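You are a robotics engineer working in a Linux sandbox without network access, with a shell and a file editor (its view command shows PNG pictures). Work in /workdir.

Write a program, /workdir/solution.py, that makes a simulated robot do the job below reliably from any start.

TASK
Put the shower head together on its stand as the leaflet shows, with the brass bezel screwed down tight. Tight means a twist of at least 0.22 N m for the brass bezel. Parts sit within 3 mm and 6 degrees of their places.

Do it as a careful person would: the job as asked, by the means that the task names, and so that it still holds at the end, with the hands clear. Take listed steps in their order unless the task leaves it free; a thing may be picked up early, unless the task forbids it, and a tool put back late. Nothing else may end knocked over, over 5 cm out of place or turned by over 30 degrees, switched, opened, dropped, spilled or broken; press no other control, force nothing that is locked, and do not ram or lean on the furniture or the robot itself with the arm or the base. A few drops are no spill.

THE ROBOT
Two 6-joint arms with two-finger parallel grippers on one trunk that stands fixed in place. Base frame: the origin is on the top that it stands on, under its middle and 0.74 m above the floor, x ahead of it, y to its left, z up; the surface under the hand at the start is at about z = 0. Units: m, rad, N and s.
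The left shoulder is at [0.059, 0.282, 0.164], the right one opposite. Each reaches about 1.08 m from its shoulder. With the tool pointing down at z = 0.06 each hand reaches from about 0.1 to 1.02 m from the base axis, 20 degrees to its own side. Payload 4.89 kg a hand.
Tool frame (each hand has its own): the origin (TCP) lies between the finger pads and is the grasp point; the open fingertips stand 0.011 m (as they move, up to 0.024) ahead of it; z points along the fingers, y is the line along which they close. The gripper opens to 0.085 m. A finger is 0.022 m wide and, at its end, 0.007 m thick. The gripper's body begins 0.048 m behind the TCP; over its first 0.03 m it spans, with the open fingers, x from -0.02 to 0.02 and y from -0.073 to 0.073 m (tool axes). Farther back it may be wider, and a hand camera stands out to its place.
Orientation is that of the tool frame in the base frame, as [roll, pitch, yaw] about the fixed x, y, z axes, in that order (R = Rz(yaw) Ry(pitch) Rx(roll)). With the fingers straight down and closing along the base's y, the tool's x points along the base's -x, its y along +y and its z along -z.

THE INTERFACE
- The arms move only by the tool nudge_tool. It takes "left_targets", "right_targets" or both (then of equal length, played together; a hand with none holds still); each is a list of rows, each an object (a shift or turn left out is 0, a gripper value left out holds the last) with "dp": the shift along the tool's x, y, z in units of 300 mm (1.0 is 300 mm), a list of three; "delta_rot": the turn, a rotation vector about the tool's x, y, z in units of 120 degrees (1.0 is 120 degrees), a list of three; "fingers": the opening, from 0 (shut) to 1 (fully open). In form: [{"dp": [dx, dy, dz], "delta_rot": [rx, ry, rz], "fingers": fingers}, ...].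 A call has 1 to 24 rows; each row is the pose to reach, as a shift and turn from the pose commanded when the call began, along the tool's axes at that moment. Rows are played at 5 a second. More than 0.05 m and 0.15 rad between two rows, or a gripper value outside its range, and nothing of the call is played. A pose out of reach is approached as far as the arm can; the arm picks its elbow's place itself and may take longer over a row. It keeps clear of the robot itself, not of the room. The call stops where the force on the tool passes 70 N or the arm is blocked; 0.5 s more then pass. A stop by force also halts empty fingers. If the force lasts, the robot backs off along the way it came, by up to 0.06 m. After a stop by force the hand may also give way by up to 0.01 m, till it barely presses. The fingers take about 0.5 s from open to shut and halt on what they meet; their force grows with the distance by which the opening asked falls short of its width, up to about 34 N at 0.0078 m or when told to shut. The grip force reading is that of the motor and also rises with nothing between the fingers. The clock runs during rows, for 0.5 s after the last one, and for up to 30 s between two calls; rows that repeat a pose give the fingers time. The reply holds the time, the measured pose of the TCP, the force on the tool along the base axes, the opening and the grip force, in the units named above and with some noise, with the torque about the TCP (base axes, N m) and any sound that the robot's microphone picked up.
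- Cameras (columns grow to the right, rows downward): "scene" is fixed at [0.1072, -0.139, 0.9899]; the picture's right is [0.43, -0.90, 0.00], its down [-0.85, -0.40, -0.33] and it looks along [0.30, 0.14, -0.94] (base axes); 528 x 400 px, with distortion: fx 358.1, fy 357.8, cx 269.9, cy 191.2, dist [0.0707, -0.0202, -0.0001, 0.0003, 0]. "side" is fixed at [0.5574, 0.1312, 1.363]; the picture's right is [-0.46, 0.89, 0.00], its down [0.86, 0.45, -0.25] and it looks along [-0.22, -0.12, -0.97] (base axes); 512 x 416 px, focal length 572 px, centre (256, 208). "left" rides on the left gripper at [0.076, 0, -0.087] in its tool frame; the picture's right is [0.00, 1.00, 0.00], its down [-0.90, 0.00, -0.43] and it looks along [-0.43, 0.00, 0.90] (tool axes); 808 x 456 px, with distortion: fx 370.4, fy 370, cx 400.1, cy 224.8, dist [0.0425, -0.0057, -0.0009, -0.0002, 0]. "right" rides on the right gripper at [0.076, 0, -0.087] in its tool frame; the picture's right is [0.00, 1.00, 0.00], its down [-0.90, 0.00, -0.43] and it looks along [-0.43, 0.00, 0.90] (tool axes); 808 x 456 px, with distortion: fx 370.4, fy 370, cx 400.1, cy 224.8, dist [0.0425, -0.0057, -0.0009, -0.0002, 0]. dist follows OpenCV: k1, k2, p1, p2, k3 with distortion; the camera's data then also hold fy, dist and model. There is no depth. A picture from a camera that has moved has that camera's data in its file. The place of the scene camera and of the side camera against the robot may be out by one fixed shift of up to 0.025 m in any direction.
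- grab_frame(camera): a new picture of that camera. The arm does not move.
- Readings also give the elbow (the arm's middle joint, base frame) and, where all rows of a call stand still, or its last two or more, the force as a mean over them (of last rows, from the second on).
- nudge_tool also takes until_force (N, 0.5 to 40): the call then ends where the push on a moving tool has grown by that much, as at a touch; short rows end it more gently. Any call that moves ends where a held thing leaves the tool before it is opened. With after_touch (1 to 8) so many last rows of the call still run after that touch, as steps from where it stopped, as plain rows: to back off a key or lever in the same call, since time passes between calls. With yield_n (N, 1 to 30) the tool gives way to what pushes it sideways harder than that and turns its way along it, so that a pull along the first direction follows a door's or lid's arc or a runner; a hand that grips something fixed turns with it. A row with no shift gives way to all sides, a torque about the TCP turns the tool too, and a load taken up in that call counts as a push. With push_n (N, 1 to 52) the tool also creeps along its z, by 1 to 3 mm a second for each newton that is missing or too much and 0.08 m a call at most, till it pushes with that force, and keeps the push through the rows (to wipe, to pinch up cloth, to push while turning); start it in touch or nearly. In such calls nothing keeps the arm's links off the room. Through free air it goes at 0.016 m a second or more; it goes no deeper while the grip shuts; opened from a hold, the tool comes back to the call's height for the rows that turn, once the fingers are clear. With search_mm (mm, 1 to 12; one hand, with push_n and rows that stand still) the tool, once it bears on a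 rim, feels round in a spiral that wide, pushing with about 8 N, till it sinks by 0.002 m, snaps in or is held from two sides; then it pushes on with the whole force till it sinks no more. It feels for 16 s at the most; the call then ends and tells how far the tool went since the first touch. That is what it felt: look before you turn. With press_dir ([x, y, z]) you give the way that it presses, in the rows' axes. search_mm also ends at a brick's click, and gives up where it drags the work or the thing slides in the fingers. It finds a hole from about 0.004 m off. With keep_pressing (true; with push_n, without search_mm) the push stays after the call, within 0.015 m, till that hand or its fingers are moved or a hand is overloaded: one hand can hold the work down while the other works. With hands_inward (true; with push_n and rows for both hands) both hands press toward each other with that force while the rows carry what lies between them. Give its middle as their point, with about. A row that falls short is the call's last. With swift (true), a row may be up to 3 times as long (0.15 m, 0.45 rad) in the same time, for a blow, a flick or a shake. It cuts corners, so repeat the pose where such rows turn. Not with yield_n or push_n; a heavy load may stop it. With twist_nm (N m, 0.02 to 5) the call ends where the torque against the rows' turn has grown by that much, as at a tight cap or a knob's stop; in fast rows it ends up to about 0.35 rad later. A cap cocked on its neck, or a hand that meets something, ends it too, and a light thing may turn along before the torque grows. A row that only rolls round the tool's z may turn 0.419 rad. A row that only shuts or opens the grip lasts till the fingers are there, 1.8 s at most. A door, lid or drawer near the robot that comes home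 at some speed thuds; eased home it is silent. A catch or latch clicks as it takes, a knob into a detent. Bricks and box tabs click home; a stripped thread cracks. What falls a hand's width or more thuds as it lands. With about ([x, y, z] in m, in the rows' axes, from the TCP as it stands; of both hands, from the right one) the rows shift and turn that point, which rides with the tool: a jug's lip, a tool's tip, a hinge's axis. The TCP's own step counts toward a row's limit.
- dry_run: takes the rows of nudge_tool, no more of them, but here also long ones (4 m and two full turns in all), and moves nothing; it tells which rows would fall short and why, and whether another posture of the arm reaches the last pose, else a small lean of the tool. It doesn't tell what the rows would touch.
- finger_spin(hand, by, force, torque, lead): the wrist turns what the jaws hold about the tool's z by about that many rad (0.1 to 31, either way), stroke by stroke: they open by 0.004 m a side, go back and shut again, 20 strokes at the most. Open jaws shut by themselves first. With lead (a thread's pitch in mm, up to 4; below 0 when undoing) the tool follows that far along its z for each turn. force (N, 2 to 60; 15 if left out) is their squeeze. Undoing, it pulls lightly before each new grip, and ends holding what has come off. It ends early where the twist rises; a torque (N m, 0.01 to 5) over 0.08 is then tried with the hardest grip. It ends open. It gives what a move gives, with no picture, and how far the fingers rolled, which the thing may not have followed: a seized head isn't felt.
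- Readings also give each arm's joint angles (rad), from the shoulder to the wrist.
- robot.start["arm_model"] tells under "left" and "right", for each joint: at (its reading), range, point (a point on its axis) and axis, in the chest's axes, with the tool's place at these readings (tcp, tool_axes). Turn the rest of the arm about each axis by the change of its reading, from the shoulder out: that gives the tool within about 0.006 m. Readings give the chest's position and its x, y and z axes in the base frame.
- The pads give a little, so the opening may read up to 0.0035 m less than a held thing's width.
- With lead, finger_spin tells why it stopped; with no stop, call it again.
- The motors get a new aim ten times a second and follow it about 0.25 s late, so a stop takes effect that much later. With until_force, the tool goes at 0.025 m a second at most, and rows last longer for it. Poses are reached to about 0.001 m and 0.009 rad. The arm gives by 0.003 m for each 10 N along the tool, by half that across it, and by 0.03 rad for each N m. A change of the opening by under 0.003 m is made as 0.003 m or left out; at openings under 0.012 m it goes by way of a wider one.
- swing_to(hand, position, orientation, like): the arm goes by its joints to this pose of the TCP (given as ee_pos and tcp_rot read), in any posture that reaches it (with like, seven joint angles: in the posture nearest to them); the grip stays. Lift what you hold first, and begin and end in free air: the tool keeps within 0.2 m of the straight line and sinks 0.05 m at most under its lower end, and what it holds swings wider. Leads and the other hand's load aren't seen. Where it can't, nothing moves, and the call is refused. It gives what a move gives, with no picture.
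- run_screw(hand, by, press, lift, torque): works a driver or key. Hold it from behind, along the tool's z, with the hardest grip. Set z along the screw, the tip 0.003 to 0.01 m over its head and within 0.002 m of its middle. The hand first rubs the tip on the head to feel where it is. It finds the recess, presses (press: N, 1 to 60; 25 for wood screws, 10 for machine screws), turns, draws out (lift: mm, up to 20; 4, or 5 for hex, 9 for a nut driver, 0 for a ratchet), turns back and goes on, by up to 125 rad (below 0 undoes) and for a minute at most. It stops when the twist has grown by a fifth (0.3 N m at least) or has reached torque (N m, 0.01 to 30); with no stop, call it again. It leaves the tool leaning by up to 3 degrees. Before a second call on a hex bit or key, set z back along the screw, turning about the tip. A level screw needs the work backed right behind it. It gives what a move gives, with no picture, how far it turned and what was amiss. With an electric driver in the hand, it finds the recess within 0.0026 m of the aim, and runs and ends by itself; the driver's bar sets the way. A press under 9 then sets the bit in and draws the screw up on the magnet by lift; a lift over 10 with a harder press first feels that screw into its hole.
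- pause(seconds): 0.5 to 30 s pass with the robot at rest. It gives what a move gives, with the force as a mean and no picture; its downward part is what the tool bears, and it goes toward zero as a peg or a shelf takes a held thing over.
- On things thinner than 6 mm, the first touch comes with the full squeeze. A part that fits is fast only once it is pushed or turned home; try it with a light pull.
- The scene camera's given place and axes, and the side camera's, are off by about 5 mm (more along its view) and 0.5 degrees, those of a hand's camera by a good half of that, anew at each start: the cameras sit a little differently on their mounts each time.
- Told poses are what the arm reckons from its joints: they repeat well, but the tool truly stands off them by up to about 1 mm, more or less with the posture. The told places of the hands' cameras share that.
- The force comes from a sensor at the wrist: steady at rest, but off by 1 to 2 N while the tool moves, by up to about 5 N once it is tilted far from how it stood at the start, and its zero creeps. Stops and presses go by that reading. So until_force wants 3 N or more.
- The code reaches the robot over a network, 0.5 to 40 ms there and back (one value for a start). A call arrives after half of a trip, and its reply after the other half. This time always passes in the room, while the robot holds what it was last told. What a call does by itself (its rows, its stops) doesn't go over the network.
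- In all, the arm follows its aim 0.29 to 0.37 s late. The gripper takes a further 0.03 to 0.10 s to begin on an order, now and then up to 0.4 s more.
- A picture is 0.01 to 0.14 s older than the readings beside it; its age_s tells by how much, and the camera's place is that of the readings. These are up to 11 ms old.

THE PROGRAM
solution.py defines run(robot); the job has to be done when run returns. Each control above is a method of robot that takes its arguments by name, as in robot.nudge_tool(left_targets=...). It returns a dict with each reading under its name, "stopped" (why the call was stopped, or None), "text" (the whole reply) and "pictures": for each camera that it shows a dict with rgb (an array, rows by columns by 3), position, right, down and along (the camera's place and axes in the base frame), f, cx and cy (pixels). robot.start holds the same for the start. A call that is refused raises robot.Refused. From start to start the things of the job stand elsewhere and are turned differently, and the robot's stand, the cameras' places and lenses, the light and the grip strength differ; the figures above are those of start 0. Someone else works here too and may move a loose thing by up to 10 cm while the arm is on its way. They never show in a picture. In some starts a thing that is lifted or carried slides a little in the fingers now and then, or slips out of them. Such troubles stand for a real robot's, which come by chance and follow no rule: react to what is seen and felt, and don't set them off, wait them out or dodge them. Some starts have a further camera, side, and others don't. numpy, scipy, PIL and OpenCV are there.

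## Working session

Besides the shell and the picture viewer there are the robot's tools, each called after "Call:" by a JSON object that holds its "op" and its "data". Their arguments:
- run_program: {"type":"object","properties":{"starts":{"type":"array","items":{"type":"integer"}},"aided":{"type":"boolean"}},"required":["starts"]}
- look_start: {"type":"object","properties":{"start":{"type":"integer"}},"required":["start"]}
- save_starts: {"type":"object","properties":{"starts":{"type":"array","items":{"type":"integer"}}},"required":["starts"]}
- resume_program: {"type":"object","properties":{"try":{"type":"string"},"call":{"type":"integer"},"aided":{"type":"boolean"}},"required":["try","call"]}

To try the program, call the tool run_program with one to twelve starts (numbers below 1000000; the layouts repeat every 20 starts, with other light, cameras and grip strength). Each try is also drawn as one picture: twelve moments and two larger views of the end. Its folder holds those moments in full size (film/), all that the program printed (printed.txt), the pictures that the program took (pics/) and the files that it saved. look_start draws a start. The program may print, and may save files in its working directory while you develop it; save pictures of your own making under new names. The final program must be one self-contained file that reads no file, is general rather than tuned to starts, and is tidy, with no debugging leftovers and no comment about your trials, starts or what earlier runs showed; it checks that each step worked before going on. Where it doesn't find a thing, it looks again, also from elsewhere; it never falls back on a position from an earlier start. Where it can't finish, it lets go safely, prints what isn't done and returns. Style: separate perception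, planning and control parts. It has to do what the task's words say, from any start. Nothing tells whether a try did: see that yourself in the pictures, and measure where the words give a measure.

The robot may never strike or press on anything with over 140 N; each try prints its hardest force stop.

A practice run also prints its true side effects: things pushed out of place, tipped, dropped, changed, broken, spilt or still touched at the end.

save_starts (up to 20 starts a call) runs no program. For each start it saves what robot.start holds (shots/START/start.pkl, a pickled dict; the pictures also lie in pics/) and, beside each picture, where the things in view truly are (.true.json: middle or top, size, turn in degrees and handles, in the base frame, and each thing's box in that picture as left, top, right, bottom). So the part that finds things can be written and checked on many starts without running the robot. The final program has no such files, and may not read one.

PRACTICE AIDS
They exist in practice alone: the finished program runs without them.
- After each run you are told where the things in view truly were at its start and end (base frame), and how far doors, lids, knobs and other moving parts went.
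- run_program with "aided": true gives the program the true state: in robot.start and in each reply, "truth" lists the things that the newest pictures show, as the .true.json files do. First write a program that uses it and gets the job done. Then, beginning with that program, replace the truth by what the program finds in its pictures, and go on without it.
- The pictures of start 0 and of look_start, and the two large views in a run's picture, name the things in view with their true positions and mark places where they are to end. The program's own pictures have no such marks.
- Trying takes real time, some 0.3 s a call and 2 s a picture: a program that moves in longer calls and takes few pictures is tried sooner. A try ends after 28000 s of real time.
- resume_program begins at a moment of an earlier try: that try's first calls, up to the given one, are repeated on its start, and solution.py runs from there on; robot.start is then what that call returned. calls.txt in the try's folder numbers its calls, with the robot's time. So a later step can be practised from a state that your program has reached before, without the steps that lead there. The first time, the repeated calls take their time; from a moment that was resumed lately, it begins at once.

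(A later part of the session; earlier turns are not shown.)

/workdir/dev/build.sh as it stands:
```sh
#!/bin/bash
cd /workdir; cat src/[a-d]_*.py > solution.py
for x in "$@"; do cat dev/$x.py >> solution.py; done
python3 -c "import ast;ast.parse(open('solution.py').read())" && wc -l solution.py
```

```bash
cd /workdir; cat src/d_control.py
```

```text
# ======================================================================================
# Control
# ======================================================================================

class Setback(Exception):
    """A step did not work out and may be tried again."""


class Hand:
    """One arm with its gripper and its camera."""

    def __init__(self, robot, side):
        self.robot, self.side = robot, side
        self.readings = dict(robot.start)
        self.mount = np.zeros(6)
        self.stand = None         # the stand's pose as this arm reckons it

    def read(self, name):
        return np.array(self.readings[f'{self.side}_{name}'])

    @property
    def tool(self):
        return self.read('ee_pos'), Rotation.from_euler('xyz', self.read('tcp_rot')).as_matrix()

    @property
    def opening(self):
        return float(self.read('opening'))

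    @property
    def yaw(self):
        return yaw_and_tilt(self.tool[1])[0]

    @property
    def roll_room(self):
        """How far the wrist can still roll, forward and back, with the yaw short of half a turn."""
        return np.clip(self.readings[f"{self.side} joints allow a turn about the tool's z of"],
                       self.yaw - 3.1, self.yaw + 3.1)

    @property
    def twist(self):
        """The torque with which a thing under the hand resists being screwed down."""
        return float(self.read('wrist_torque')[2])

    def holds(self, part):
        return abs(self.opening - part.width) < 0.003 and self.read('gripper_force') > 4

    def check_grip(self, part):
        if not self.holds(part):
            raise Setback('the fingers do not hold it')

    def look(self):
        picture = self.robot.grab_frame(camera=self.side)['pictures'][self.side]
        return View(picture, *self.tool, self.opening, self.mount)

    def rows_to(self, poses):
        tcp, axes = self.tool
        return [{'dp': ((place - tcp) @ axes / 0.3).tolist(),
                 'delta_rot': (Rotation.from_matrix(axes.T @ turned).as_rotvec() / np.radians(120)).tolist()}
                for place, turned in poses]

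    def can_follow(self, poses):
        path = [step for start, end in zip([self.tool, *poses], poses) for step in between(start, end, 1.0, 1.5)]
        try:
            reply = self.robot.dry_run(**{f'{self.side}_targets': self.rows_to(path)})
        except self.robot.Refused:
            return False
        return not reply.get(f'{self.side} hand would fall short')

    def play(self, rows, **options):
        """Play the rows; tells why they were stopped, or None."""
        try:
            self.readings.update(self.robot.nudge_tool(**{f'{self.side}_targets': rows}, **options))
        except self.robot.Refused as refusal:
            raise Setback(f'the {self.side} arm refused a move: {refusal}') from refusal
        return self.readings['stopped']

    def feel(self, tool, force=None, step=0.004, **options):
        """Go straight toward this pose; tells why the hand stopped before it, or None."""
        if force:
            options['until_force'] = force
        for _ in range(6):
            path = between(self.tool, tool, step)
            stopped = self.play(self.rows_to(path[:24]), **options)
            if stopped or len(path) <= 24:
                break
        return stopped

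    def move(self, tool, step=0.046, force=None):
        stopped = self.feel(tool, force, step)
        if stopped or np.linalg.norm(self.tool[0] - tool[0]) > 0.006:
            raise Setback(f'the {self.side} hand did not get through: {stopped or "out of reach"}')

    def shift(self, by, force=None, step=0.002):
        """Shift by this vector; with a force, tells whether something was touched on the way."""
        tcp, axes = self.tool
        return self.feel((tcp + by, axes), force, step) is not None

    def settle(self, tool):
        """Correct the small error that a move leaves."""
        for _ in range(5):
            tcp, axes = self.tool
            miss, twist = (tcp - tool[0]) @ axes, Rotation.from_matrix(axes.T @ tool[1]).as_rotvec()
            if np.linalg.norm(miss * [1, 1, 0.3]) < 0.45 * MM and np.linalg.norm(twist[:2]) < 0.008:
                break
            self.move((tcp + 0.7 * (tool[0] - tcp), tool[1]))

    def rise(self):
        if self.tool[0][2] < TRAVEL_Z - 0.01:
            self.move(at_travel_height(self.tool))

    def travel(self, tool):
        """Go to this pose, over the top of everything unless it is close by."""
        tcp, axes = self.tool
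        if np.linalg.norm((tcp - tool[0])[:2]) > 0.015 or np.abs(axes - tool[1]).max() > 0.15:
            self.rise()
            if tool[0][2] < TRAVEL_Z - 0.03:
                self.move(at_travel_height(tool))
        self.move(tool)

    def park(self):
        parking = survey_poses(self.side)[0]
        if np.linalg.norm(self.tool[0] - parking[0]) > 0.01:
            self.travel(parking)

    def grip(self, opening):
        return self.play([{'fingers': float(np.clip(opening / FULLY_OPEN, 0, 1))}])

    def roll(self, angle, step=0.41, **options):
        """Roll about the tool's z; tells how far the wrist went."""
        before = self.read('joint angles')[6]
        count = int(np.clip(np.ceil(abs(angle) / step), 1, 24))
        angle = np.clip(angle, -count * step, count * step)
        self.play([{'delta_rot': [0, 0, float(angle * k / count / np.radians(120))]} for k in range(1, count + 1)],
                  **options)
        return self.read('joint angles')[6] - before


class Job:
    """The steps of the leaflet, each with its check."""

    STEPS_PER_PART = 12
    GOAL_TWIST = 0.35       # well over the 0.22 N m asked for, and too little to turn the stand

    def __init__(self, robot):
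        self.hands = {side: Hand(robot, side) for side in ('left', 'right')}
        self.hand = None          # the one at work; the other one is parked
        self.layout = None
        self.mistakes = []        # sightings that a closer look did not bear out
        self.left_to_do = list(PARTS)

    def use(self, side):
        for hand in self.hands.values():
            if hand.side != side:
                hand.park()
        self.hand = self.hands[side]
        return self.hand

    # ---- finding things

    def survey(self):
        """Lift the hands over the leaflet, and look from new places until mat and stand are seen."""
        for hand in self.hands.values():
            hand.move(raised(hand.tool, max(0.42 - hand.tool[0][2], 0)))
        views = []
        for poses in zip(*map(survey_poses, self.hands)):
            for hand, pose in zip(self.hands.values(), poses):
                hand.travel(pose)
                views.append(hand.look())
            limits = find_mat(views)
            stand = find_stand(views, *limits) if limits else None
            if stand is not None:
                return Layout(*limits, stand, {})
        raise Setback('the stand is nowhere to be seen')

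    def views_round(self, stand, degrees):
        """Pictures of the stand from just above it, with the hand at these yaws."""
        views = []
        for yaw in np.radians(degrees):
            self.hand.travel(over(stand, TRAVEL_Z - 0.009, yaw))
            views.append(self.hand.look())
        return views

    def begin(self):
        """Find the stand, and measure it with each hand; that also checks the cameras' mounts."""
        self.layout = self.survey()
        for side in self.hands:
            hand = self.use(side)
            hand.stand, hand.mount = calibrate(self.views_round(self.layout.stand, (-80, 0, 80)), self.layout.stand)
            self.layout.stand = hand.stand

    def check_stand(self):
        """Look at the stand from two sides and follow it if it has been shifted; tells the pictures."""
        hand, guess = self.hand, self.hand.stand
        for _ in range(3):
            views = self.views_round(guess, (60, -60))
            seen = measure(views, STAND_FOOT, guess, STAND_SPREAD)
            if seen.quality > 0.4:
                break
            guess = self.survey().stand
            self.use(hand.side)
        else:
            raise Setback('the stand is not clearly seen')
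        shift = seen.pose - hand.stand
        if np.linalg.norm(shift[:2]) > 0.8 * MM:
            for other in self.hands.values():
                other.stand = other.stand + shift
            self.layout.stand = hand.stand
        return views

    def search(self, part):
        """The rough pose of the part; the places of the other loose parts are noted on the way."""
        shapes = [other.shape for other in self.left_to_do]
        for hand in self.hands.values():
            hand.park()
        views = [hand.look() for hand in self.hands.values()]
        loose = self.layout.loose = find_parts(views, shapes, self.layout, self.mistakes)
        for lookout in lookouts(self.layout):
            if part.shape in loose:
                break
            hand = self.use(self.layout.sides_for(lookout[0])[0])
            if hand.can_follow([lookout]):
                hand.travel(lookout)
                loose.update(find_parts([hand.look()], shapes, self.layout, self.mistakes))
        if part.shape not in loose:
            self.mistakes.clear()
            raise Setback('it is nowhere to be seen')
        return loose[part.shape]

    # ---- taking a part

    def choose_grasp(self, part, pose, doubt):
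        """Pick the hand; tells its grasp, and the yaw with which it can put the part on."""
        grasps = ranked_grasps(self.layout, part, pose) or ranked_grasps(self.layout, part, pose, doubt)
        for side in self.layout.sides_for(pose):
            hand = self.use(side)
            up = [at_travel_height(hand.tool)]
            for grasp in grasps:
                grip = grasp.tool(part, pose)
                yaws = sorted({grasp.yaw, 0.0, 0.8, -0.8, 1.6, -1.6}, key=lambda yaw: abs(yaw - grasp.yaw))
                ways = [up + carry_way(grip, Hold.of(pose, grip), hand.stand, yaw) for yaw in yaws]
                if hand.can_follow(ways[0][:4]):
                    for yaw, way in zip(yaws, ways):
                        if hand.can_follow(way):
                            return grasp, yaw
        raise Setback('no hand can get at it')

    def approach(self, part, pose):
        """Look at the part from above its grip until it stays put and the grasp suits it."""
        for doubt in (0.012, 0, 0, 0):
            grasp, place_yaw = self.choose_grasp(part, pose, doubt)
            self.hand.travel(raised(grasp.tool(part, pose), LOOK_BACK))
            view = self.hand.look()
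            seen = recognise(view, part.shape, pose, [(STAND, self.hand.stand)])
            if seen is None:
                self.mistakes.append((part.shape, pose))
                raise Setback('it is no longer where it was seen')
            if np.linalg.norm(seen[3:5]) < 0.04:
                seen[3:5] = 0
            change, pose = seen - pose, seen
            steady = np.linalg.norm(change[:3]) < 0.006 and np.linalg.norm(change[3:5]) < 0.09
            if steady and grasp in ranked_grasps(self.layout, part, pose):
                return pose, view, grasp, place_yaw
        raise Setback('its place is not clear')

    def take(self, hand, part, pose, view, grasp):
        """Grip the part; tells how it should sit in the hand."""
        grip = grasp.tool(part, pose)
        hand.grip(grasp.opening)
        if grasp.leaning:
            pose = self.straddle_ring(pose, view, grasp)
        elif part.shape is RING:
            hand.move(backed(grip, 0.008), step=0.02)
            hand.settle(backed(grip, 0.008))
            hand.feel(backed(grip, -0.003), force=3, step=0.7 * MM)
        else:
            hand.move(backed(grip, 0.022))
            hand.move(grip, step=0.004, force=6)
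        hand.grip(part.width - 0.008)
        hand.check_grip(part)
        return Hold.of(pose, hand.tool)

    def straddle_ring(self, ring, view, grasp):
        """Feel the inner finger onto the holder's boss and slide it to the boss's edge.

        Tells where the ring will be once the fingers have shut on its wall.
        """
        hand = self.hand
        guess = pose_at((*ring[:2], MAT_Z))
        holder = self.layout.holder = measure([view], HOLDER, guess, (0.0015, 0.0015, 0.0002, 0, 0, 0)).pose
        edge, axes = leaning_hold(grasp.side, BOSS_TOP, hand.opening).tool(holder, grasp.yaw)
        lengthwise, across, along = (axes * [1, grasp.side, 1]).T
        out, offset = unit(across * [1, 1, 0]), ring[:3] - holder[:3]
        edge += (offset @ lengthwise) * lengthwise
        start = edge + (0.4 * (offset @ out) - 1.5 * MM) * across - 8 * MM * along, axes
        hand.move(start, step=0.02)
        hand.settle(start)
        if not hand.shift(15 * MM * along, force=3, step=0.63 * MM):
            raise Setback('the finger did not meet the holder')
        edge += along * (hand.tool[0] - edge)[2] / along[2] - 0.3 * MM * across
        hand.move((edge - 0.6 * MM * along, axes), step=MM)
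        hand.move((edge + 0.6 * MM * along, axes), step=MM)
        return pose_at(holder[:3] + (offset @ lengthwise) * lengthwise + 2 * MM * out + HOLDER_SEAT * UP)

    def turn_over(self, part, hold, turned):
        """Pass the part to the other hand, which takes it by its other face; tells how it sits there."""
        giver, idle = sorted(self.hands.values(), key=lambda hand: hand is not self.hand)
        offer, pose = handover_poses(giver.stand, giver.side, part.shape)
        giver.travel(hold.tool(offer, 0.0))
        giver.check_grip(part)
        grasp = Grasp(np.pi / 2, turned.width + 0.012)
        try:
            for distance in (0.12, LOOK_BACK):
                idle.move(backed(grasp.tool(turned, pose), distance))
            view = idle.look()
            seen = measure([view], turned.shape, pose, LOOSE_SPREAD)
            hold = self.take(idle, turned, seen.pose if seen.quality > 0.5 else pose, view, grasp)
            self.hand, idle = idle, giver
        finally:
            idle.grip(FULLY_OPEN)
            idle.move(backed(idle.tool, 0.1))
            idle.park()
        self.hand.move(over(self.hand.tool[0], 0.25, 0.0))
        return hold

    # ---- putting a part on

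    def carry(self, part, hold, yaw):
        """Bring the part over the stand; tells how it sits in the hand there."""
        hand = self.hand
        hand.move(at_travel_height(hand.tool), step=0.03)
        hand.move(hold.tool(pose_at((*hand.stand[:2], 0.15)), yaw), step=0.03)
        hand.check_grip(part)
        view = hand.look()
        seen = measure([view], part.shape, hold.pose(hand.tool), HELD_SPREAD)
        if seen.quality < 0.6:
            wider = measure([view], part.shape, hold.pose(hand.tool), LOOSE_SPREAD)
            seen = wider if wider.quality > seen.quality + 0.1 else seen
        if seen.quality < 0.35:
            raise Setback('it is not to be seen in the hand')
        if measure([view], STAND, hand.stand, STAND_SPREAD, [(part.shape, seen.pose)]).quality < 0.3:
            raise Setback('the stand is no longer under it')
        return Hold.of(seen.pose, hand.tool)

    def lower(self, part, hold, yaw):
        """Lower the part on the stand's axis until it rests; tells the height of its foot."""
        hand, light = self.hand, part.shape is RING
        entry_z = 0.133 if part.shape in (RING, BEZEL) else 0.122
        above = hold.tool(pose_at((*hand.stand[:2], entry_z)), yaw)
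        hand.move(above, step=0.01)
        hand.settle(above)
        hand.shift((part.seat_z - entry_z - 0.004) * UP, force=3 if light else 4, step=MM if light else 2 * MM)
        hand.check_grip(part)
        return hold.pose(hand.tool)[2]

    def release(self, part):
        self.hand.shift(MM * UP)
        self.hand.grip(part.width + 0.007)
        self.hand.shift(0.035 * UP, step=0.01)

    def set_down(self, part, hold, yaw):
        """Lower the part until it is on its seat, or well round or in the head, and let it go."""
        for _ in range(3):
            hold = self.carry(part, hold, yaw)
            if self.lower(part, hold, yaw) < part.release_z:
                return self.release(part)
        raise Setback('it does not go down to its seat')

    def fetch(self, part):
        """Take the part from the table to the stand; if it will not go on, lay it down again."""
        pose, view, grasp, place_yaw = self.approach(part, self.search(part))
        hold, hand = self.take(self.hand, part, pose, view, grasp), self.hand
        clear = hand.tool[0] + 0.008 * UP + self.layout.way_out(part.shape, pose), hand.tool[1]
        try:
            hand.move(clear, step=0.003)
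            self.set_down(part, hold, place_yaw)
        except Setback:
            if hand.holds(part):
                hand.travel(raised(clear, 0.015))
                hand.shift(-0.025 * UP, force=4)
                self.release(part)
            raise

    # ---- on the stand

    def height_on_stand(self, part):
        """The height of the part's foot on the stand, or None if it is not there.

        The outer parts are measured in a picture, the inner ones by a touch on their top.
        """
        hand, views = self.hand, self.check_stand()
        if part.shape in (RING, BEZEL):
            return find_on_stand(views, part.shape, hand.stand, part.seat_z)
        top = part.seat_z + part.shape.height + tip_ahead(0)
        hand.travel(over(hand.stand, top + 0.025, hand.yaw))
        hand.grip(0)
        touched = hand.shift((top - 0.004 - hand.tool[0][2]) * UP, force=4, step=1.3 * MM)
        above_seat = hand.tool[0][2] - top
        hand.shift(0.03 * UP, step=0.01)
        hand.grip(FULLY_OPEN)
        return part.seat_z + above_seat if touched and above_seat > -1.5 * MM else None

    def centre(self, part):
        """Shut the fingers loosely round a part that lies askew on the stand, from several sides."""
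        hand, width = self.hand, 2 * part.shape.radius + MM
        tips = part.seat_z + 0.004 if part.shape is RING else RIM_TOP + 0.002
        for yaw in np.radians((-45, 45, 0)):
            around = over(hand.stand, tips + tip_ahead(width), yaw)
            hand.travel(raised(around, 0.025))
            hand.move(around, step=0.004, force=6)
            hand.grip(width)
            hand.grip(FULLY_OPEN)

    def press_ring(self, seat_z):
        """Press the ring past the nozzle plate's flange with the fingertips, at one place after another."""
        hand, width = self.hand, 2 * NOZZLE.radius + 3 * MM
        for yaw in np.radians((90, 45, 0, -45)):
            above = over(hand.stand, HEAD_TOP + 0.003 + tip_ahead(width), yaw)
            hand.travel(raised(above, 0.01))
            hand.grip(width)
            hand.move(above)
            hand.settle(above)
            hand.shift((seat_z + RING.height - HEAD_TOP - 0.003) * UP, force=6, step=1.1 * MM)

    def regrip_bezel(self, z, squeeze):
        """Let go of the bezel, whose foot is at this height, roll back and grip it again."""
        hand, bezel = self.hand, PARTS[-1]
        hand.grip(bezel.width + 0.01)
        hand.roll(hand.roll_room[1] + 0.2)
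        hand.settle(over(hand.stand, z + bezel.grip_height + tip_ahead(bezel.width), hand.yaw))
        hand.grip(bezel.width - squeeze)
        hand.check_grip(bezel)

    def tighten(self):
        """Turn on in small steps until the twist is reached, and let go at once if it is."""
        for _ in range(8):
            self.hand.roll(np.radians(2.5))
            if self.hand.twist > self.GOAL_TWIST:
                self.hand.grip(PARTS[-1].width + 0.01)
                return True
        return False

    def screw_down(self, z):
        """Turn the bezel home from this height: quickly while it runs free, slowly near its seat."""
        hand, bezel = self.hand, PARTS[-1]
        if z > bezel.seat_z - MM:
            z, free = bezel.seat_z, 2 * np.pi * (bezel.seat_z - TIGHT_Z) / THREAD_PITCH - 0.6
        else:
            free = max(2 * np.pi * (z - TIGHT_Z - 1.5 * MM) / THREAD_PITCH, 0.0)
        around = over(hand.stand, z + bezel.grip_height + tip_ahead(bezel.width), hand.yaw)
        hand.travel(raised(around, 0.02))
        hand.move(around, step=0.004, force=6)
        turned, squeeze = 0.0, 0.004
        while turned < free + 3 * np.pi:
            if not hand.holds(bezel) or hand.roll_room[0] < 1.3:
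                self.regrip_bezel(max(z - THREAD_PITCH * turned / (2 * np.pi), TIGHT_Z), squeeze)
            if turned < free - 0.05:
                turned += hand.roll(min(hand.roll_room[0] - 0.1, free - turned), push_n=4, twist_nm=0.3)
                free = turned if hand.readings['stopped'] else free
                continue
            turned += hand.roll(0.6, step=0.025, twist_nm=0.25)
            if hand.readings['stopped']:
                if self.tighten():
                    hand.shift(0.035 * UP, step=0.01)
                    return
                turned, squeeze = turned + 1.0, 0.008
                hand.grip(bezel.width - squeeze)
        raise Setback('it does not get tight')

    # ---- the whole job

    def let_go(self):
        """Open the working hand and take it up out of the way."""
        if self.hand and self.hand.opening < FULLY_OPEN - 0.003:
            self.hand.grip(self.hand.opening + 0.008)
            self.hand.rise()
            self.hand.grip(FULLY_OPEN)

    def inspect(self, part):
        """Get the hand clear, and tell the height of the part's foot on the stand, or None."""
        for _ in range(3):
            try:
                self.let_go()
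                return self.height_on_stand(part)
            except Setback as setback:
                print(f'Checking the {part.shape.name}: {setback}')
        raise Setback(f'the {part.shape.name} could not be checked')

    def fit(self, part):
        """Do what the part's state calls for and check it, until the part is in its place."""
        z, loose = None, part.shape is BEZEL
        home_z = TIGHT_Z if loose else part.seat_z
        for _ in range(self.STEPS_PER_PART):
            try:
                if z is None:
                    self.fetch(part)
                elif z > part.seat_z + part.leeway:
                    self.centre(part)
                    if part.shape is RING:
                        self.press_ring(part.seat_z)
                else:
                    self.screw_down(z)
                    loose = False
            except Setback as setback:
                print(f'{part.shape.name}: {setback}')
            z = self.inspect(part)
            if z is not None and z < home_z + part.leeway and not loose:
                return
        raise Setback(f'the {part.shape.name} could not be fitted')

    def withdraw(self):
        for step in (self.let_go, *(hand.park for hand in self.hands.values())):
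            try:
                step()
            except Setback as setback:
                print(setback)


def run(robot):
    job = Job(robot)
    try:
        job.begin()
        while job.left_to_do:
            job.fit(job.left_to_do[0])
            print(f'The {job.left_to_do.pop(0).shape.name} is in its place.')
    except Setback as setback:
        print(f'Stopped: {setback}. Not done:', ', '.join(part.shape.name for part in job.left_to_do))
    finally:
        job.withdraw()
```

```bash
cd /workdir; cat dev/shim.py; echo ------; cat dev/drop.py; echo ------; cat dev/x8.py; echo -----; cat dev/x10.py; echo ----; cat dev/ev.sh dev/lg.sh; cat dev/t.py; ls runs | tail -5
```

```text
# ---- development shim
import pickle as _pk, sys as _sys, time as _time
np.set_printoptions(precision=4, suppress=True, linewidth=220)
_N = [0]; _T0 = _time.time(); _LAST = {}
def _caller(n=2):
    f = _sys._getframe(n); names = []
    while f and len(names) < 3:
        if not f.f_code.co_name.startswith(('<', '_')): names.append(f.f_code.co_name)
        f = f.f_back
    return names
def _look(self):
    reply = self.robot.grab_frame(camera=self.side); picture = reply['pictures'][self.side]; _N[0] += 1
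    d = dict(picture); rgb = d.pop('rgb'); name = 'v%03d_%s' % (_N[0], _caller()[0]); _LAST['truth'] = reply.get('truth')
    d.update(tcp=self.tool[0], R=self.tool[1], truth=reply.get('truth'), opening=self.opening, side=self.side, mount=self.mount, stand=self.stand, png=cv2.imencode('.png', rgb[..., ::-1])[1])
    _pk.dump(d, open(name + '.pkl', 'wb')); _LAST['name'] = name
    print('  look', name, self.side, 't=%.0f real=%.0f' % (self.readings['clock'], _time.time() - _T0))
    return View(picture, *self.tool, self.opening, self.mount)
Hand.look = _look
_measure = measure
def _count():
    _LAST['k'] = _LAST.get('k', 0) + 1; return _LAST['k']
def measure(views, shape, guess, spread, others=()):
    s = _measure(views, shape, guess, spread, others)
    if _caller()[0] != 'calibrate':
        t = [(t['centre'], t['foot_top_z'], t['tilt']) for t in _LAST.get('truth') or [] if t['name'] == shape.name]
        print('  measure', _caller()[0], shape.name, 'q=%.2f' % s.quality, s.pose[:3], 'tilt', np.degrees(s.pose[3:5]).round(1), 'vs guess', ((s.pose - guess)[:3] * 1e3).round(1), 'truth', t)
        _pk.dump(dict(view=_LAST['name'], n=len(views), shape=shape.name, guess=guess, pose=s.pose, q=s.quality, caller=_caller()[0]), open('m_%s_%s_%d.pkl' % (_LAST['name'], shape.name[:3], _count()), 'wb'))
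    return s
_play = Hand.play
def _logged(self, rows, **options):
    stopped = _play(self, rows, **options); r = self.readings
    notes = [l[:260] for l in r['text'].split('\n') if l and not l.startswith(('left_', 'right_', 'chest', 'clock', 'head')) and 'joints allow' not in l]
    print('    %.1f %s %s n=%d %s p=%s yaw=%.0f F=%s Tz=%.2f w=%.1f %s' % (r['clock'], self.side[0], '<'.join(_caller()), len(rows), options or '', (self.tool[0] * 1e3).round(1), np.degrees(yaw_and_tilt(self.tool[1])[0]), self.read('wrist_force'), self.read('wrist_torque')[2], self.opening * 1e3, notes or ''))
    return stopped
Hand.play = _logged
def _truth(hand, name):
    return [(t['centre'], t['foot_top_z'], t['tilt'], t['yaw']) for t in hand.readings.get('truth') or [] if t['name'] == name]
_hos = Job.height_on_stand
def _height(self, part):
    z = _hos(self, part); print('EVT stand', part.shape.name, z and round(z * 1e3, 1), _truth(self.hand, part.shape.name)); return z
Job.height_on_stand = _height
_low = Job.lower
def _lower(self, part, hold, yaw):
    z = _low(self, part, hold, yaw); print('EVT lowered', part.shape.name, round(z * 1e3, 1)); return z
Job.lower = _lower
_take = Job.take
def _taking(self, hand, part, pose, view, grasp):
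    print('EVT take', part.shape.name, hand.side, (pose[:3] * 1e3).round(1), np.degrees(pose[3:5]).round(0), 'yaw %.0f' % np.degrees(grasp.yaw), grasp.side, grasp.leaning, [(t['centre'], t['foot_top_z'], t['tilt']) for t in _LAST.get('truth') or [] if t['name'] == part.shape.name])
    return _take(self, hand, part, pose, view, grasp)
Job.take = _taking
_search = Job.search
def _searching(self, part):
    pose = _search(self, part); print('EVT found', part.shape.name, (pose[:3] * 1e3).round(0), [(t['centre'], t['foot_top_z'], t['tilt']) for t in _LAST.get('truth') or [] if t['name'] == part.shape.name]); return pose
Job.search = _searching
_run = run
def run(robot):
    try:
        _run(robot)
    except Exception:
        import traceback; traceback.print_exc(file=_sys.stdout)
    print('\n' * 3000)
------

_DROPPED = set(); _carry = Job.carry
def _dropping(self, part, hold, yaw):
    if part.shape.name in _DROPPED: return _carry(self, part, hold, yaw)
    _DROPPED.add(part.shape.name); H = self.hand
    rng = np.random.default_rng(int(abs(H.stand[0] * 1e7)) % 100000 + len(_DROPPED))
    up = at_travel_height(H.tool); legs = [between(H.tool, up, 0.03), between(up, hold.tool(pose_at((*H.stand[:2], 0.15)), yaw), 0.03)]
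    leg = int(rng.random() < 0.75)
    if leg: H.move(up, step=0.03)
    path = between(H.tool, legs[leg][-1], 0.03)[:24]; k = rng.integers(len(path)); rows = H.rows_to(path[:k + 3])
    for row in rows[k:]: row['fingers'] = (part.width + 0.006) / FULLY_OPEN
    H.play(rows); H.play([{}] * 3)
    print('EVT DROP', part.shape.name, 'leg', leg, k, len(path), _truth(H, part.shape.name))
    raise Setback('dropped')
Job.carry = _dropping
def _fit(self, part, _orig=Job.fit):
    try:
        _orig(self, part)
    except Setback as s:
        print('EVT GAVE UP', s); self.let_go()
Job.fit = _fit; Job.STEPS_PER_PART = 8
------

_DROPPED.update([NOZZLE.name, BEZEL.name])
_init = Job.__init__
def _i(self, robot):
    _init(self, robot); del self.left_to_do[:2]
Job.__init__ = _i
-----

def _spill(job, part, rng):
    pose, view, grasp, _ = job.approach(part, job.search(part))
    hold = job.take(job.hand, part, pose, view, grasp); under = OVERTURNED[part.shape]
    job.hand.shift(0.01 * UP)
    hold = job.turn_over(part, hold, under); H = job.hand
    print('EVT handed', part.shape.name, H.side, H.opening, H.holds(under), _truth(H, part.shape.name))
    for _ in range(50):
        a, r = rng.uniform(0, 2 * np.pi), rng.choice([0.055, 0.075, 0.09, 0.12, 0.15])
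        place = H.stand[:3] + r * np.array([np.cos(a), np.sin(a), 0]); place[2] = rng.uniform(0.045, 0.09)
        tool = hold.tool(pose_at(place, rng.normal(0, 0.2, 2)), a if abs(a) < 1.6 else a - np.pi if a < 4.7 else a - 2 * np.pi)
        others = [np.array(t['centre']) for t in _LAST['truth'] if t['name'] != part.shape.name and t['centre'][2] < 0.05 and 'board' not in t['name']]
        if job.layout.clearance(tool, 0.075, (part.shape,)) > 0.004 and all(np.linalg.norm((o - place)[:2]) > 0.07 for o in others) and H.can_follow([at_travel_height(tool), tool]): break
    H.travel(tool); H.grip(under.width + 0.008); H.play([{}] * 3); H.rise(); H.grip(FULLY_OPEN); H.park(); H.look()
    t = [t for t in _LAST['truth'] if t['name'] == part.shape.name]
    print('EVT SPILT', part.shape.name, [(t['centre'], t['tilt']) for t in t])
    return t
def _run(robot):
    job = Job(robot); job.begin(); rng = np.random.default_rng(int(abs(job.layout.stand[0] * 1e7)) % 100000)
    for part in PARTS:
        if part.shape is RING: continue
        try: _spill(job, part, rng)
        except Setback as s: print('EVT FAIL', part.shape.name, s); job.let_go()
        job.left_to_do.remove(part)
    def far():
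        for h in job.hands.values(): h.park()
        T = {}
        for h in job.hands.values():
            h.look(); T.update({t['name']: t for t in _LAST['truth']})
        return T
    def close(t):
        pose = pose_at(np.array(t['centre']) - 0.008 * UP); n = 0
        for g in ranked_grasps(job.layout, PARTS[2], pose, 0.012):
            H = job.use(job.layout.sides_for(pose)[0]); tool = raised(g.tool(PARTS[2], pose), LOOK_BACK + 0.005)
            if H.can_follow([at_travel_height(H.tool), at_travel_height(tool), tool]):
                H.travel(tool); H.look(); return
    job.layout.loose = {}
    for name, t in far().items():
        if name in [p.shape.name for p in OVERTURNED.values()]:
            try: close(t)
            except Setback as s: print('EVT', s)
----
#!/bin/bash
# ev.sh run : events and messages
grep -E '^(EVT|RES|The |Stopped|Traceback|  File|[A-Za-z]+Error|(filter|swirl|nozzle|sealing|brass) [a-z]+:|the )' runs/$1/printed.txt | sed -E 's/; the commanded.*//; s/^EVT //; s/ (screen|insert|plate)//; s/sealing //; s/brass //; s/, / /g' | cut -c1-${W:-150}
#!/bin/bash
# lg.sh run [pattern] [after] 
sed -E "s/'head pan[^]]*\]',? ?//; s/\[\]//; s/: the force on the tool changed by as much.*/ touch/" runs/$1/printed.txt | grep -v '^$' | cut -c1-${W:-230}
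import sys,glob,os,time; sys.path.insert(0,'/workdir/dev')
from pk import load
from mont import mont
for f in sorted(glob.glob('/workdir/src/[a-c]_*.py')): exec(compile(open(f).read(),f,'exec'))
np.set_printoptions(precision=2,suppress=True,linewidth=200)
def V(f,mount=np.zeros(6)):
    d=load(f); v=View(d,d['tcp'],d['R'],float(d['opening']),mount); v.d=d; return v
RUNS=[r for r in sorted(glob.glob('/workdir/runs/02[678]_*')) if os.path.exists(r+'/stand_right_80.pkl')]
def truth(r):
    T={}
    for s in('left','right'):
        for t in load(f'{r}/survey_{s}.pkl')['truth']: T[t['name']]=t
    T['stand']=np.array(T['sealing ring']['centre'])*[1,1,0]+[0.02,0.205,0.01]
    return T
def draw(v,things,half=None,sc=3,gain=1.0,others=()):
    im=np.clip(v.rgb[...,::-1]*255*gain,0,255).astype(np.uint8); im[v.free==0,2]+=40
    c=v.project(things[0][1][:3]+UP*things[0][0].height/2) if half else None
    if half:
        M=np.array([[sc,0,(half-c[0])*sc],[0,sc,(half-c[1])*sc]]); im=cv2.warpAffine(im,M,(2*half*sc,2*half*sc),flags=cv2.INTER_CUBIC)
    else: M=np.array([[sc,0,0],[0,sc,0.]]); im=cv2.warpAffine(im,M,(808*sc,456*sc),flags=cv2.INTER_CUBIC)
    for sh,p in things:
        for u in v.project(placed(visible_edges(v,sh,p,others)[0],p)): cv2.circle(im,tuple(np.round(M@[*u,1]).astype(int)),1,(0,255,0),-1)
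    return im
def VV(f):
    d=load(f); v=View(d,d['tcp'],d['R'],float(d['opening']),d['mount']); v.d=d; return v
def M(f):
    import pickle
    m=pickle.load(open(f,'rb')); v=VV(os.path.dirname(f)+'/'+m['view']+'.pkl'); m['sh']=[s for s in(FILTER,SWIRL,NOZZLE,RING,BEZEL,HOLDER,STAND) if s.name==m['shape']][0]; return m,v
048_start2
049_start120
049_start123
049_start129
049_start130
```

```bash
cd /workdir; dev/build.sh shim
```

```text
1306 solution.py
```

Call:
{"op": "run_program", "data": {"starts": [212,213,214,215,216,217,218,219,226,230]}}

```text
start 212: the program ran to its end; ended at 370 s after 269 calls; force stops 0; side effects: none; picture: runs/050_start212/film.png
truly, at the start (base frame, m): filter screen middle [0.189, 0.088, 0.019], turned 78.0 degrees; swirl insert middle [0.379, 0.022, 0.018], turned 63.0 degrees; nozzle plate middle [0.38, -0.119, 0.018], turned 29.0 degrees; sealing ring middle [0.215, -0.29, 0.021], turned -90.0 degrees; brass bezel middle [0.225, -0.21, 0.018], turned -74.0 degrees; shower head leaflet middle [0.554, -0.05, 0.133], turned -86.0 degrees
truly, at the end (base frame, m): filter screen middle [0.235, -0.085, 0.105], turned 77.0 degrees; swirl insert middle [0.235, -0.085, 0.108], turned 64.0 degrees; nozzle plate middle [0.235, -0.084, 0.118], turned 30.0 degrees; sealing ring middle [0.235, -0.085, 0.104], turned -93.0 degrees; brass bezel middle [0.235, -0.085, 0.113], turned -77.0 degrees

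start 213: the program ran to its end; ended at 429 s after 282 calls; force stops 0; side effects: none; picture: runs/050_start213/film.png
truly, at the start (base frame, m): filter screen middle [0.158, 0.046, 0.019], turned -179.0 degrees; swirl insert middle [0.402, -0.205, 0.018], turned -76.0 degrees; nozzle plate middle [0.356, -0.081, 0.018], turned 27.0 degrees; sealing ring middle [0.215, -0.29, 0.021], turned -90.0 degrees; brass bezel middle [0.31, -0.298, 0.018], turned -19.0 degrees; shower head leaflet middle [0.557, -0.188, 0.133], turned -85.0 degrees; shower head shell middle [0.235, -0.085, 0.062], turned -90.0 degrees; shower head board middle [0.27, -0.085, 0.011], turned -90.0 degrees
truly, at the end (base frame, m): filter screen middle [0.235, -0.085, 0.105], turned -179.0 degrees; swirl insert middle [0.235, -0.085, 0.108], turned -76.0 degrees; nozzle plate middle [0.236, -0.086, 0.118], turned 28.0 degrees; sealing ring middle [0.235, -0.086, 0.104], turned -88.0 degrees; brass bezel middle [0.235, -0.085, 0.113], turned -24.0 degrees

start 214: the program ran to its end; ended at 506 s after 337 calls; force stops 0; side effects: none; picture: runs/050_start214/film.png
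truly, at the start (base frame, m): filter screen middle [0.294, 0.207, 0.019], turned -3.0 degrees; swirl insert middle [0.481, 0.095, 0.018], turned 138.0 degrees; nozzle plate middle [0.473, 0.284, 0.018], turned -63.0 degrees; sealing ring middle [0.315, -0.14, 0.021], turned -90.0 degrees; brass bezel middle [0.404, -0.138, 0.018], turned 132.0 degrees; shower head leaflet middle [0.672, 0.152, 0.133], turned -91.0 degrees; shower head shell middle [0.335, 0.065, 0.062], turned -90.0 degrees; shower head board middle [0.37, 0.065, 0.011], turned -90.0 degrees
truly, at the end (base frame, m): filter screen middle [0.335, 0.065, 0.105], turned -3.0 degrees; swirl insert middle [0.335, 0.065, 0.108], turned 133.0 degrees; nozzle plate middle [0.336, 0.065, 0.118], turned -58.0 degrees; sealing ring middle [0.335, 0.065, 0.104], turned -80.0 degrees; brass bezel middle [0.335, 0.065, 0.113], turned 126.0 degrees

start 215: the program ran to its end; ended at 342 s after 243 calls; force stops 0; side effects: none; picture: runs/050_start215/film.png
truly, at the start (base frame, m): filter screen middle [0.263, 0.18, 0.019], turned -141.0 degrees; swirl insert middle [0.445, 0.189, 0.018], turned 3.0 degrees; nozzle plate middle [0.407, -0.019, 0.018], turned 156.0 degrees; sealing ring middle [0.265, -0.14, 0.021], turned -90.0 degrees; brass bezel middle [0.426, -0.139, 0.018], turned 79.0 degrees; shower head leaflet middle [0.603, 0.037, 0.133], turned -86.0 degrees
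truly, at the end (base frame, m): filter screen middle [0.286, 0.065, 0.105], turned -140.0 degrees; swirl insert middle [0.286, 0.066, 0.108], turned 4.0 degrees; nozzle plate middle [0.286, 0.065, 0.118], turned 153.0 degrees; sealing ring middle [0.286, 0.065, 0.104], turned -91.0 degrees; brass bezel middle [0.285, 0.065, 0.113], turned 60.0 degrees

start 216: the program ran to its end; ended at 462 s after 306 calls; force stops 0; side effects: none; picture: runs/050_start216/film.png
truly, at the start (base frame, m): filter screen middle [0.395, 0.246, 0.019], turned -73.0 degrees; swirl insert middle [0.446, 0.099, 0.018], turned -73.0 degrees; nozzle plate middle [0.338, 0.135, 0.018], turned -11.0 degrees; sealing ring middle [0.315, -0.19, 0.021], turned -90.0 degrees; brass bezel middle [0.492, -0.028, 0.018], turned -48.0 degrees; shower head leaflet middle [0.674, 0.08, 0.133], turned -91.0 degrees; shower head shell middle [0.335, 0.015, 0.062], turned -90.0 degrees; shower head board middle [0.37, 0.015, 0.011], turned -90.0 degrees
truly, at the end (base frame, m): filter screen middle [0.335, 0.014, 0.105], turned -75.0 degrees; swirl insert middle [0.335, 0.015, 0.108], turned -74.0 degrees; nozzle plate middle [0.335, 0.015, 0.118], turned -10.0 degrees; sealing ring middle [0.336, 0.015, 0.104], turned -95.0 degrees; brass bezel middle [0.335, 0.015, 0.113], turned -51.0 degrees

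start 217: the program ran to its end; ended at 397 s after 265 calls; force stops 0; side effects: none; picture: runs/050_start217/film.png
truly, at the start (base frame, m): filter screen middle [0.233, 0.171, 0.019], turned 115.0 degrees; swirl insert middle [0.361, 0.111, 0.018], turned 131.0 degrees; nozzle plate middle [0.485, 0.072, 0.018], turned 178.0 degrees; sealing ring middle [0.315, -0.24, 0.021], turned -90.0 degrees; brass bezel middle [0.495, -0.069, 0.018], turned 176.0 degrees; shower head leaflet middle [0.656, -0.072, 0.133], turned -94.0 degrees; shower head board middle [0.37, -0.035, 0.011], turned -90.0 degrees; shower head shell middle [0.335, -0.035, 0.062], turned -90.0 degrees
truly, at the end (base frame, m): filter screen middle [0.335, -0.035, 0.105], turned 115.0 degrees; swirl insert middle [0.335, -0.034, 0.108], turned 132.0 degrees; nozzle plate middle [0.336, -0.034, 0.118], turned -176.0 degrees; sealing ring middle [0.336, -0.035, 0.104], turned -93.0 degrees; brass bezel middle [0.335, -0.035, 0.113], turned 172.0 degrees

start 218: the program ran to its end; ended at 506 s after 323 calls; force stops 0; side effects: none; picture: runs/050_start218/film.png
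truly, at the start (base frame, m): filter screen middle [0.306, 0.357, 0.015], turned -168.0 degrees; swirl insert middle [0.506, -0.098, 0.018], turned 59.0 degrees; nozzle plate middle [0.474, 0.164, 0.018], turned 69.0 degrees; sealing ring middle [0.315, -0.14, 0.021], turned -90.0 degrees; brass bezel middle [0.493, 0.006, 0.018], turned 74.0 degrees; shower head leaflet middle [0.669, 0.088, 0.133], turned -88.0 degrees
truly, at the end (base frame, m): nozzle plate middle [0.335, 0.065, 0.118], turned 88.0 degrees; sealing ring middle [0.335, 0.065, 0.104], turned -86.0 degrees; brass bezel middle [0.335, 0.065, 0.113], turned 75.0 degrees

start 219: the program ran to its end; ended at 337 s after 240 calls; force stops 0; side effects: none; picture: runs/050_start219/film.png
truly, at the start (base frame, m): filter screen middle [0.281, 0.192, 0.019], turned -38.0 degrees; swirl insert middle [0.315, 0.103, 0.018], turned -142.0 degrees; nozzle plate middle [0.407, -0.034, 0.018], turned -105.0 degrees; sealing ring middle [0.265, -0.24, 0.021], turned -90.0 degrees; brass bezel middle [0.392, -0.179, 0.018], turned -164.0 degrees; shower head leaflet middle [0.609, -0.125, 0.133], turned -89.0 degrees
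truly, at the end (base frame, m): filter screen middle [0.285, -0.035, 0.105], turned -40.0 degrees; swirl insert middle [0.285, -0.035, 0.108], turned -142.0 degrees; nozzle plate middle [0.285, -0.035, 0.118], turned -104.0 degrees; sealing ring middle [0.285, -0.035, 0.104], turned -92.0 degrees; brass bezel middle [0.285, -0.035, 0.113], turned -167.0 degrees

start 226: the program ran to its end; ended at 349 s after 219 calls; force stops 0; side effects: none; picture: runs/050_start226/film.png
truly, at the start (base frame, m): filter screen middle [0.234, 0.138, 0.019], turned 143.0 degrees; swirl insert middle [0.509, -0.002, 0.018], turned -170.0 degrees; nozzle plate middle [0.356, 0.202, 0.018], turned -118.0 degrees; sealing ring middle [0.315, -0.19, 0.021], turned -90.0 degrees; brass bezel middle [0.432, -0.152, 0.018], turned 165.0 degrees; shower head leaflet middle [0.666, 0.031, 0.133], turned -90.0 degrees; shower head shell middle [0.335, 0.015, 0.062], turned -90.0 degrees; shower head board middle [0.37, 0.015, 0.011], turned -90.0 degrees
truly, at the end (base frame, m): filter screen middle [0.335, 0.015, 0.105], turned 143.0 degrees; swirl insert middle [0.335, 0.015, 0.108], turned -169.0 degrees; nozzle plate middle [0.335, 0.015, 0.118], turned -119.0 degrees; sealing ring middle [0.334, 0.015, 0.03], turned -80.0 degrees; brass bezel middle [0.335, 0.015, 0.113], turned 162.0 degrees

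start 230: the program ran to its end; ended at 476 s after 317 calls; force stops 0; side effects: none; picture: runs/050_start230/film.png
truly, at the start (base frame, m): filter screen middle [0.259, 0.234, 0.019], turned 100.0 degrees; swirl insert middle [0.392, -0.136, 0.018], turned -96.0 degrees; nozzle plate middle [0.405, 0.208, 0.018], turned -64.0 degrees; sealing ring middle [0.265, -0.14, 0.021], turned -90.0 degrees; brass bezel middle [0.448, 0.021, 0.018], turned -14.0 degrees; shower head leaflet middle [0.604, 0.083, 0.133], turned -90.0 degrees; shower head shell middle [0.285, 0.065, 0.062], turned -90.0 degrees; shower head board middle [0.32, 0.065, 0.011], turned -90.0 degrees
truly, at the end (base frame, m): filter screen middle [0.284, 0.065, 0.105], turned 101.0 degrees; swirl insert middle [0.285, 0.065, 0.108], turned -97.0 degrees; nozzle plate middle [0.285, 0.065, 0.118], turned -109.0 degrees; sealing ring middle [0.285, 0.065, 0.104], turned -133.0 degrees; brass bezel middle [0.285, 0.065, 0.113], turned -18.0 degrees
```

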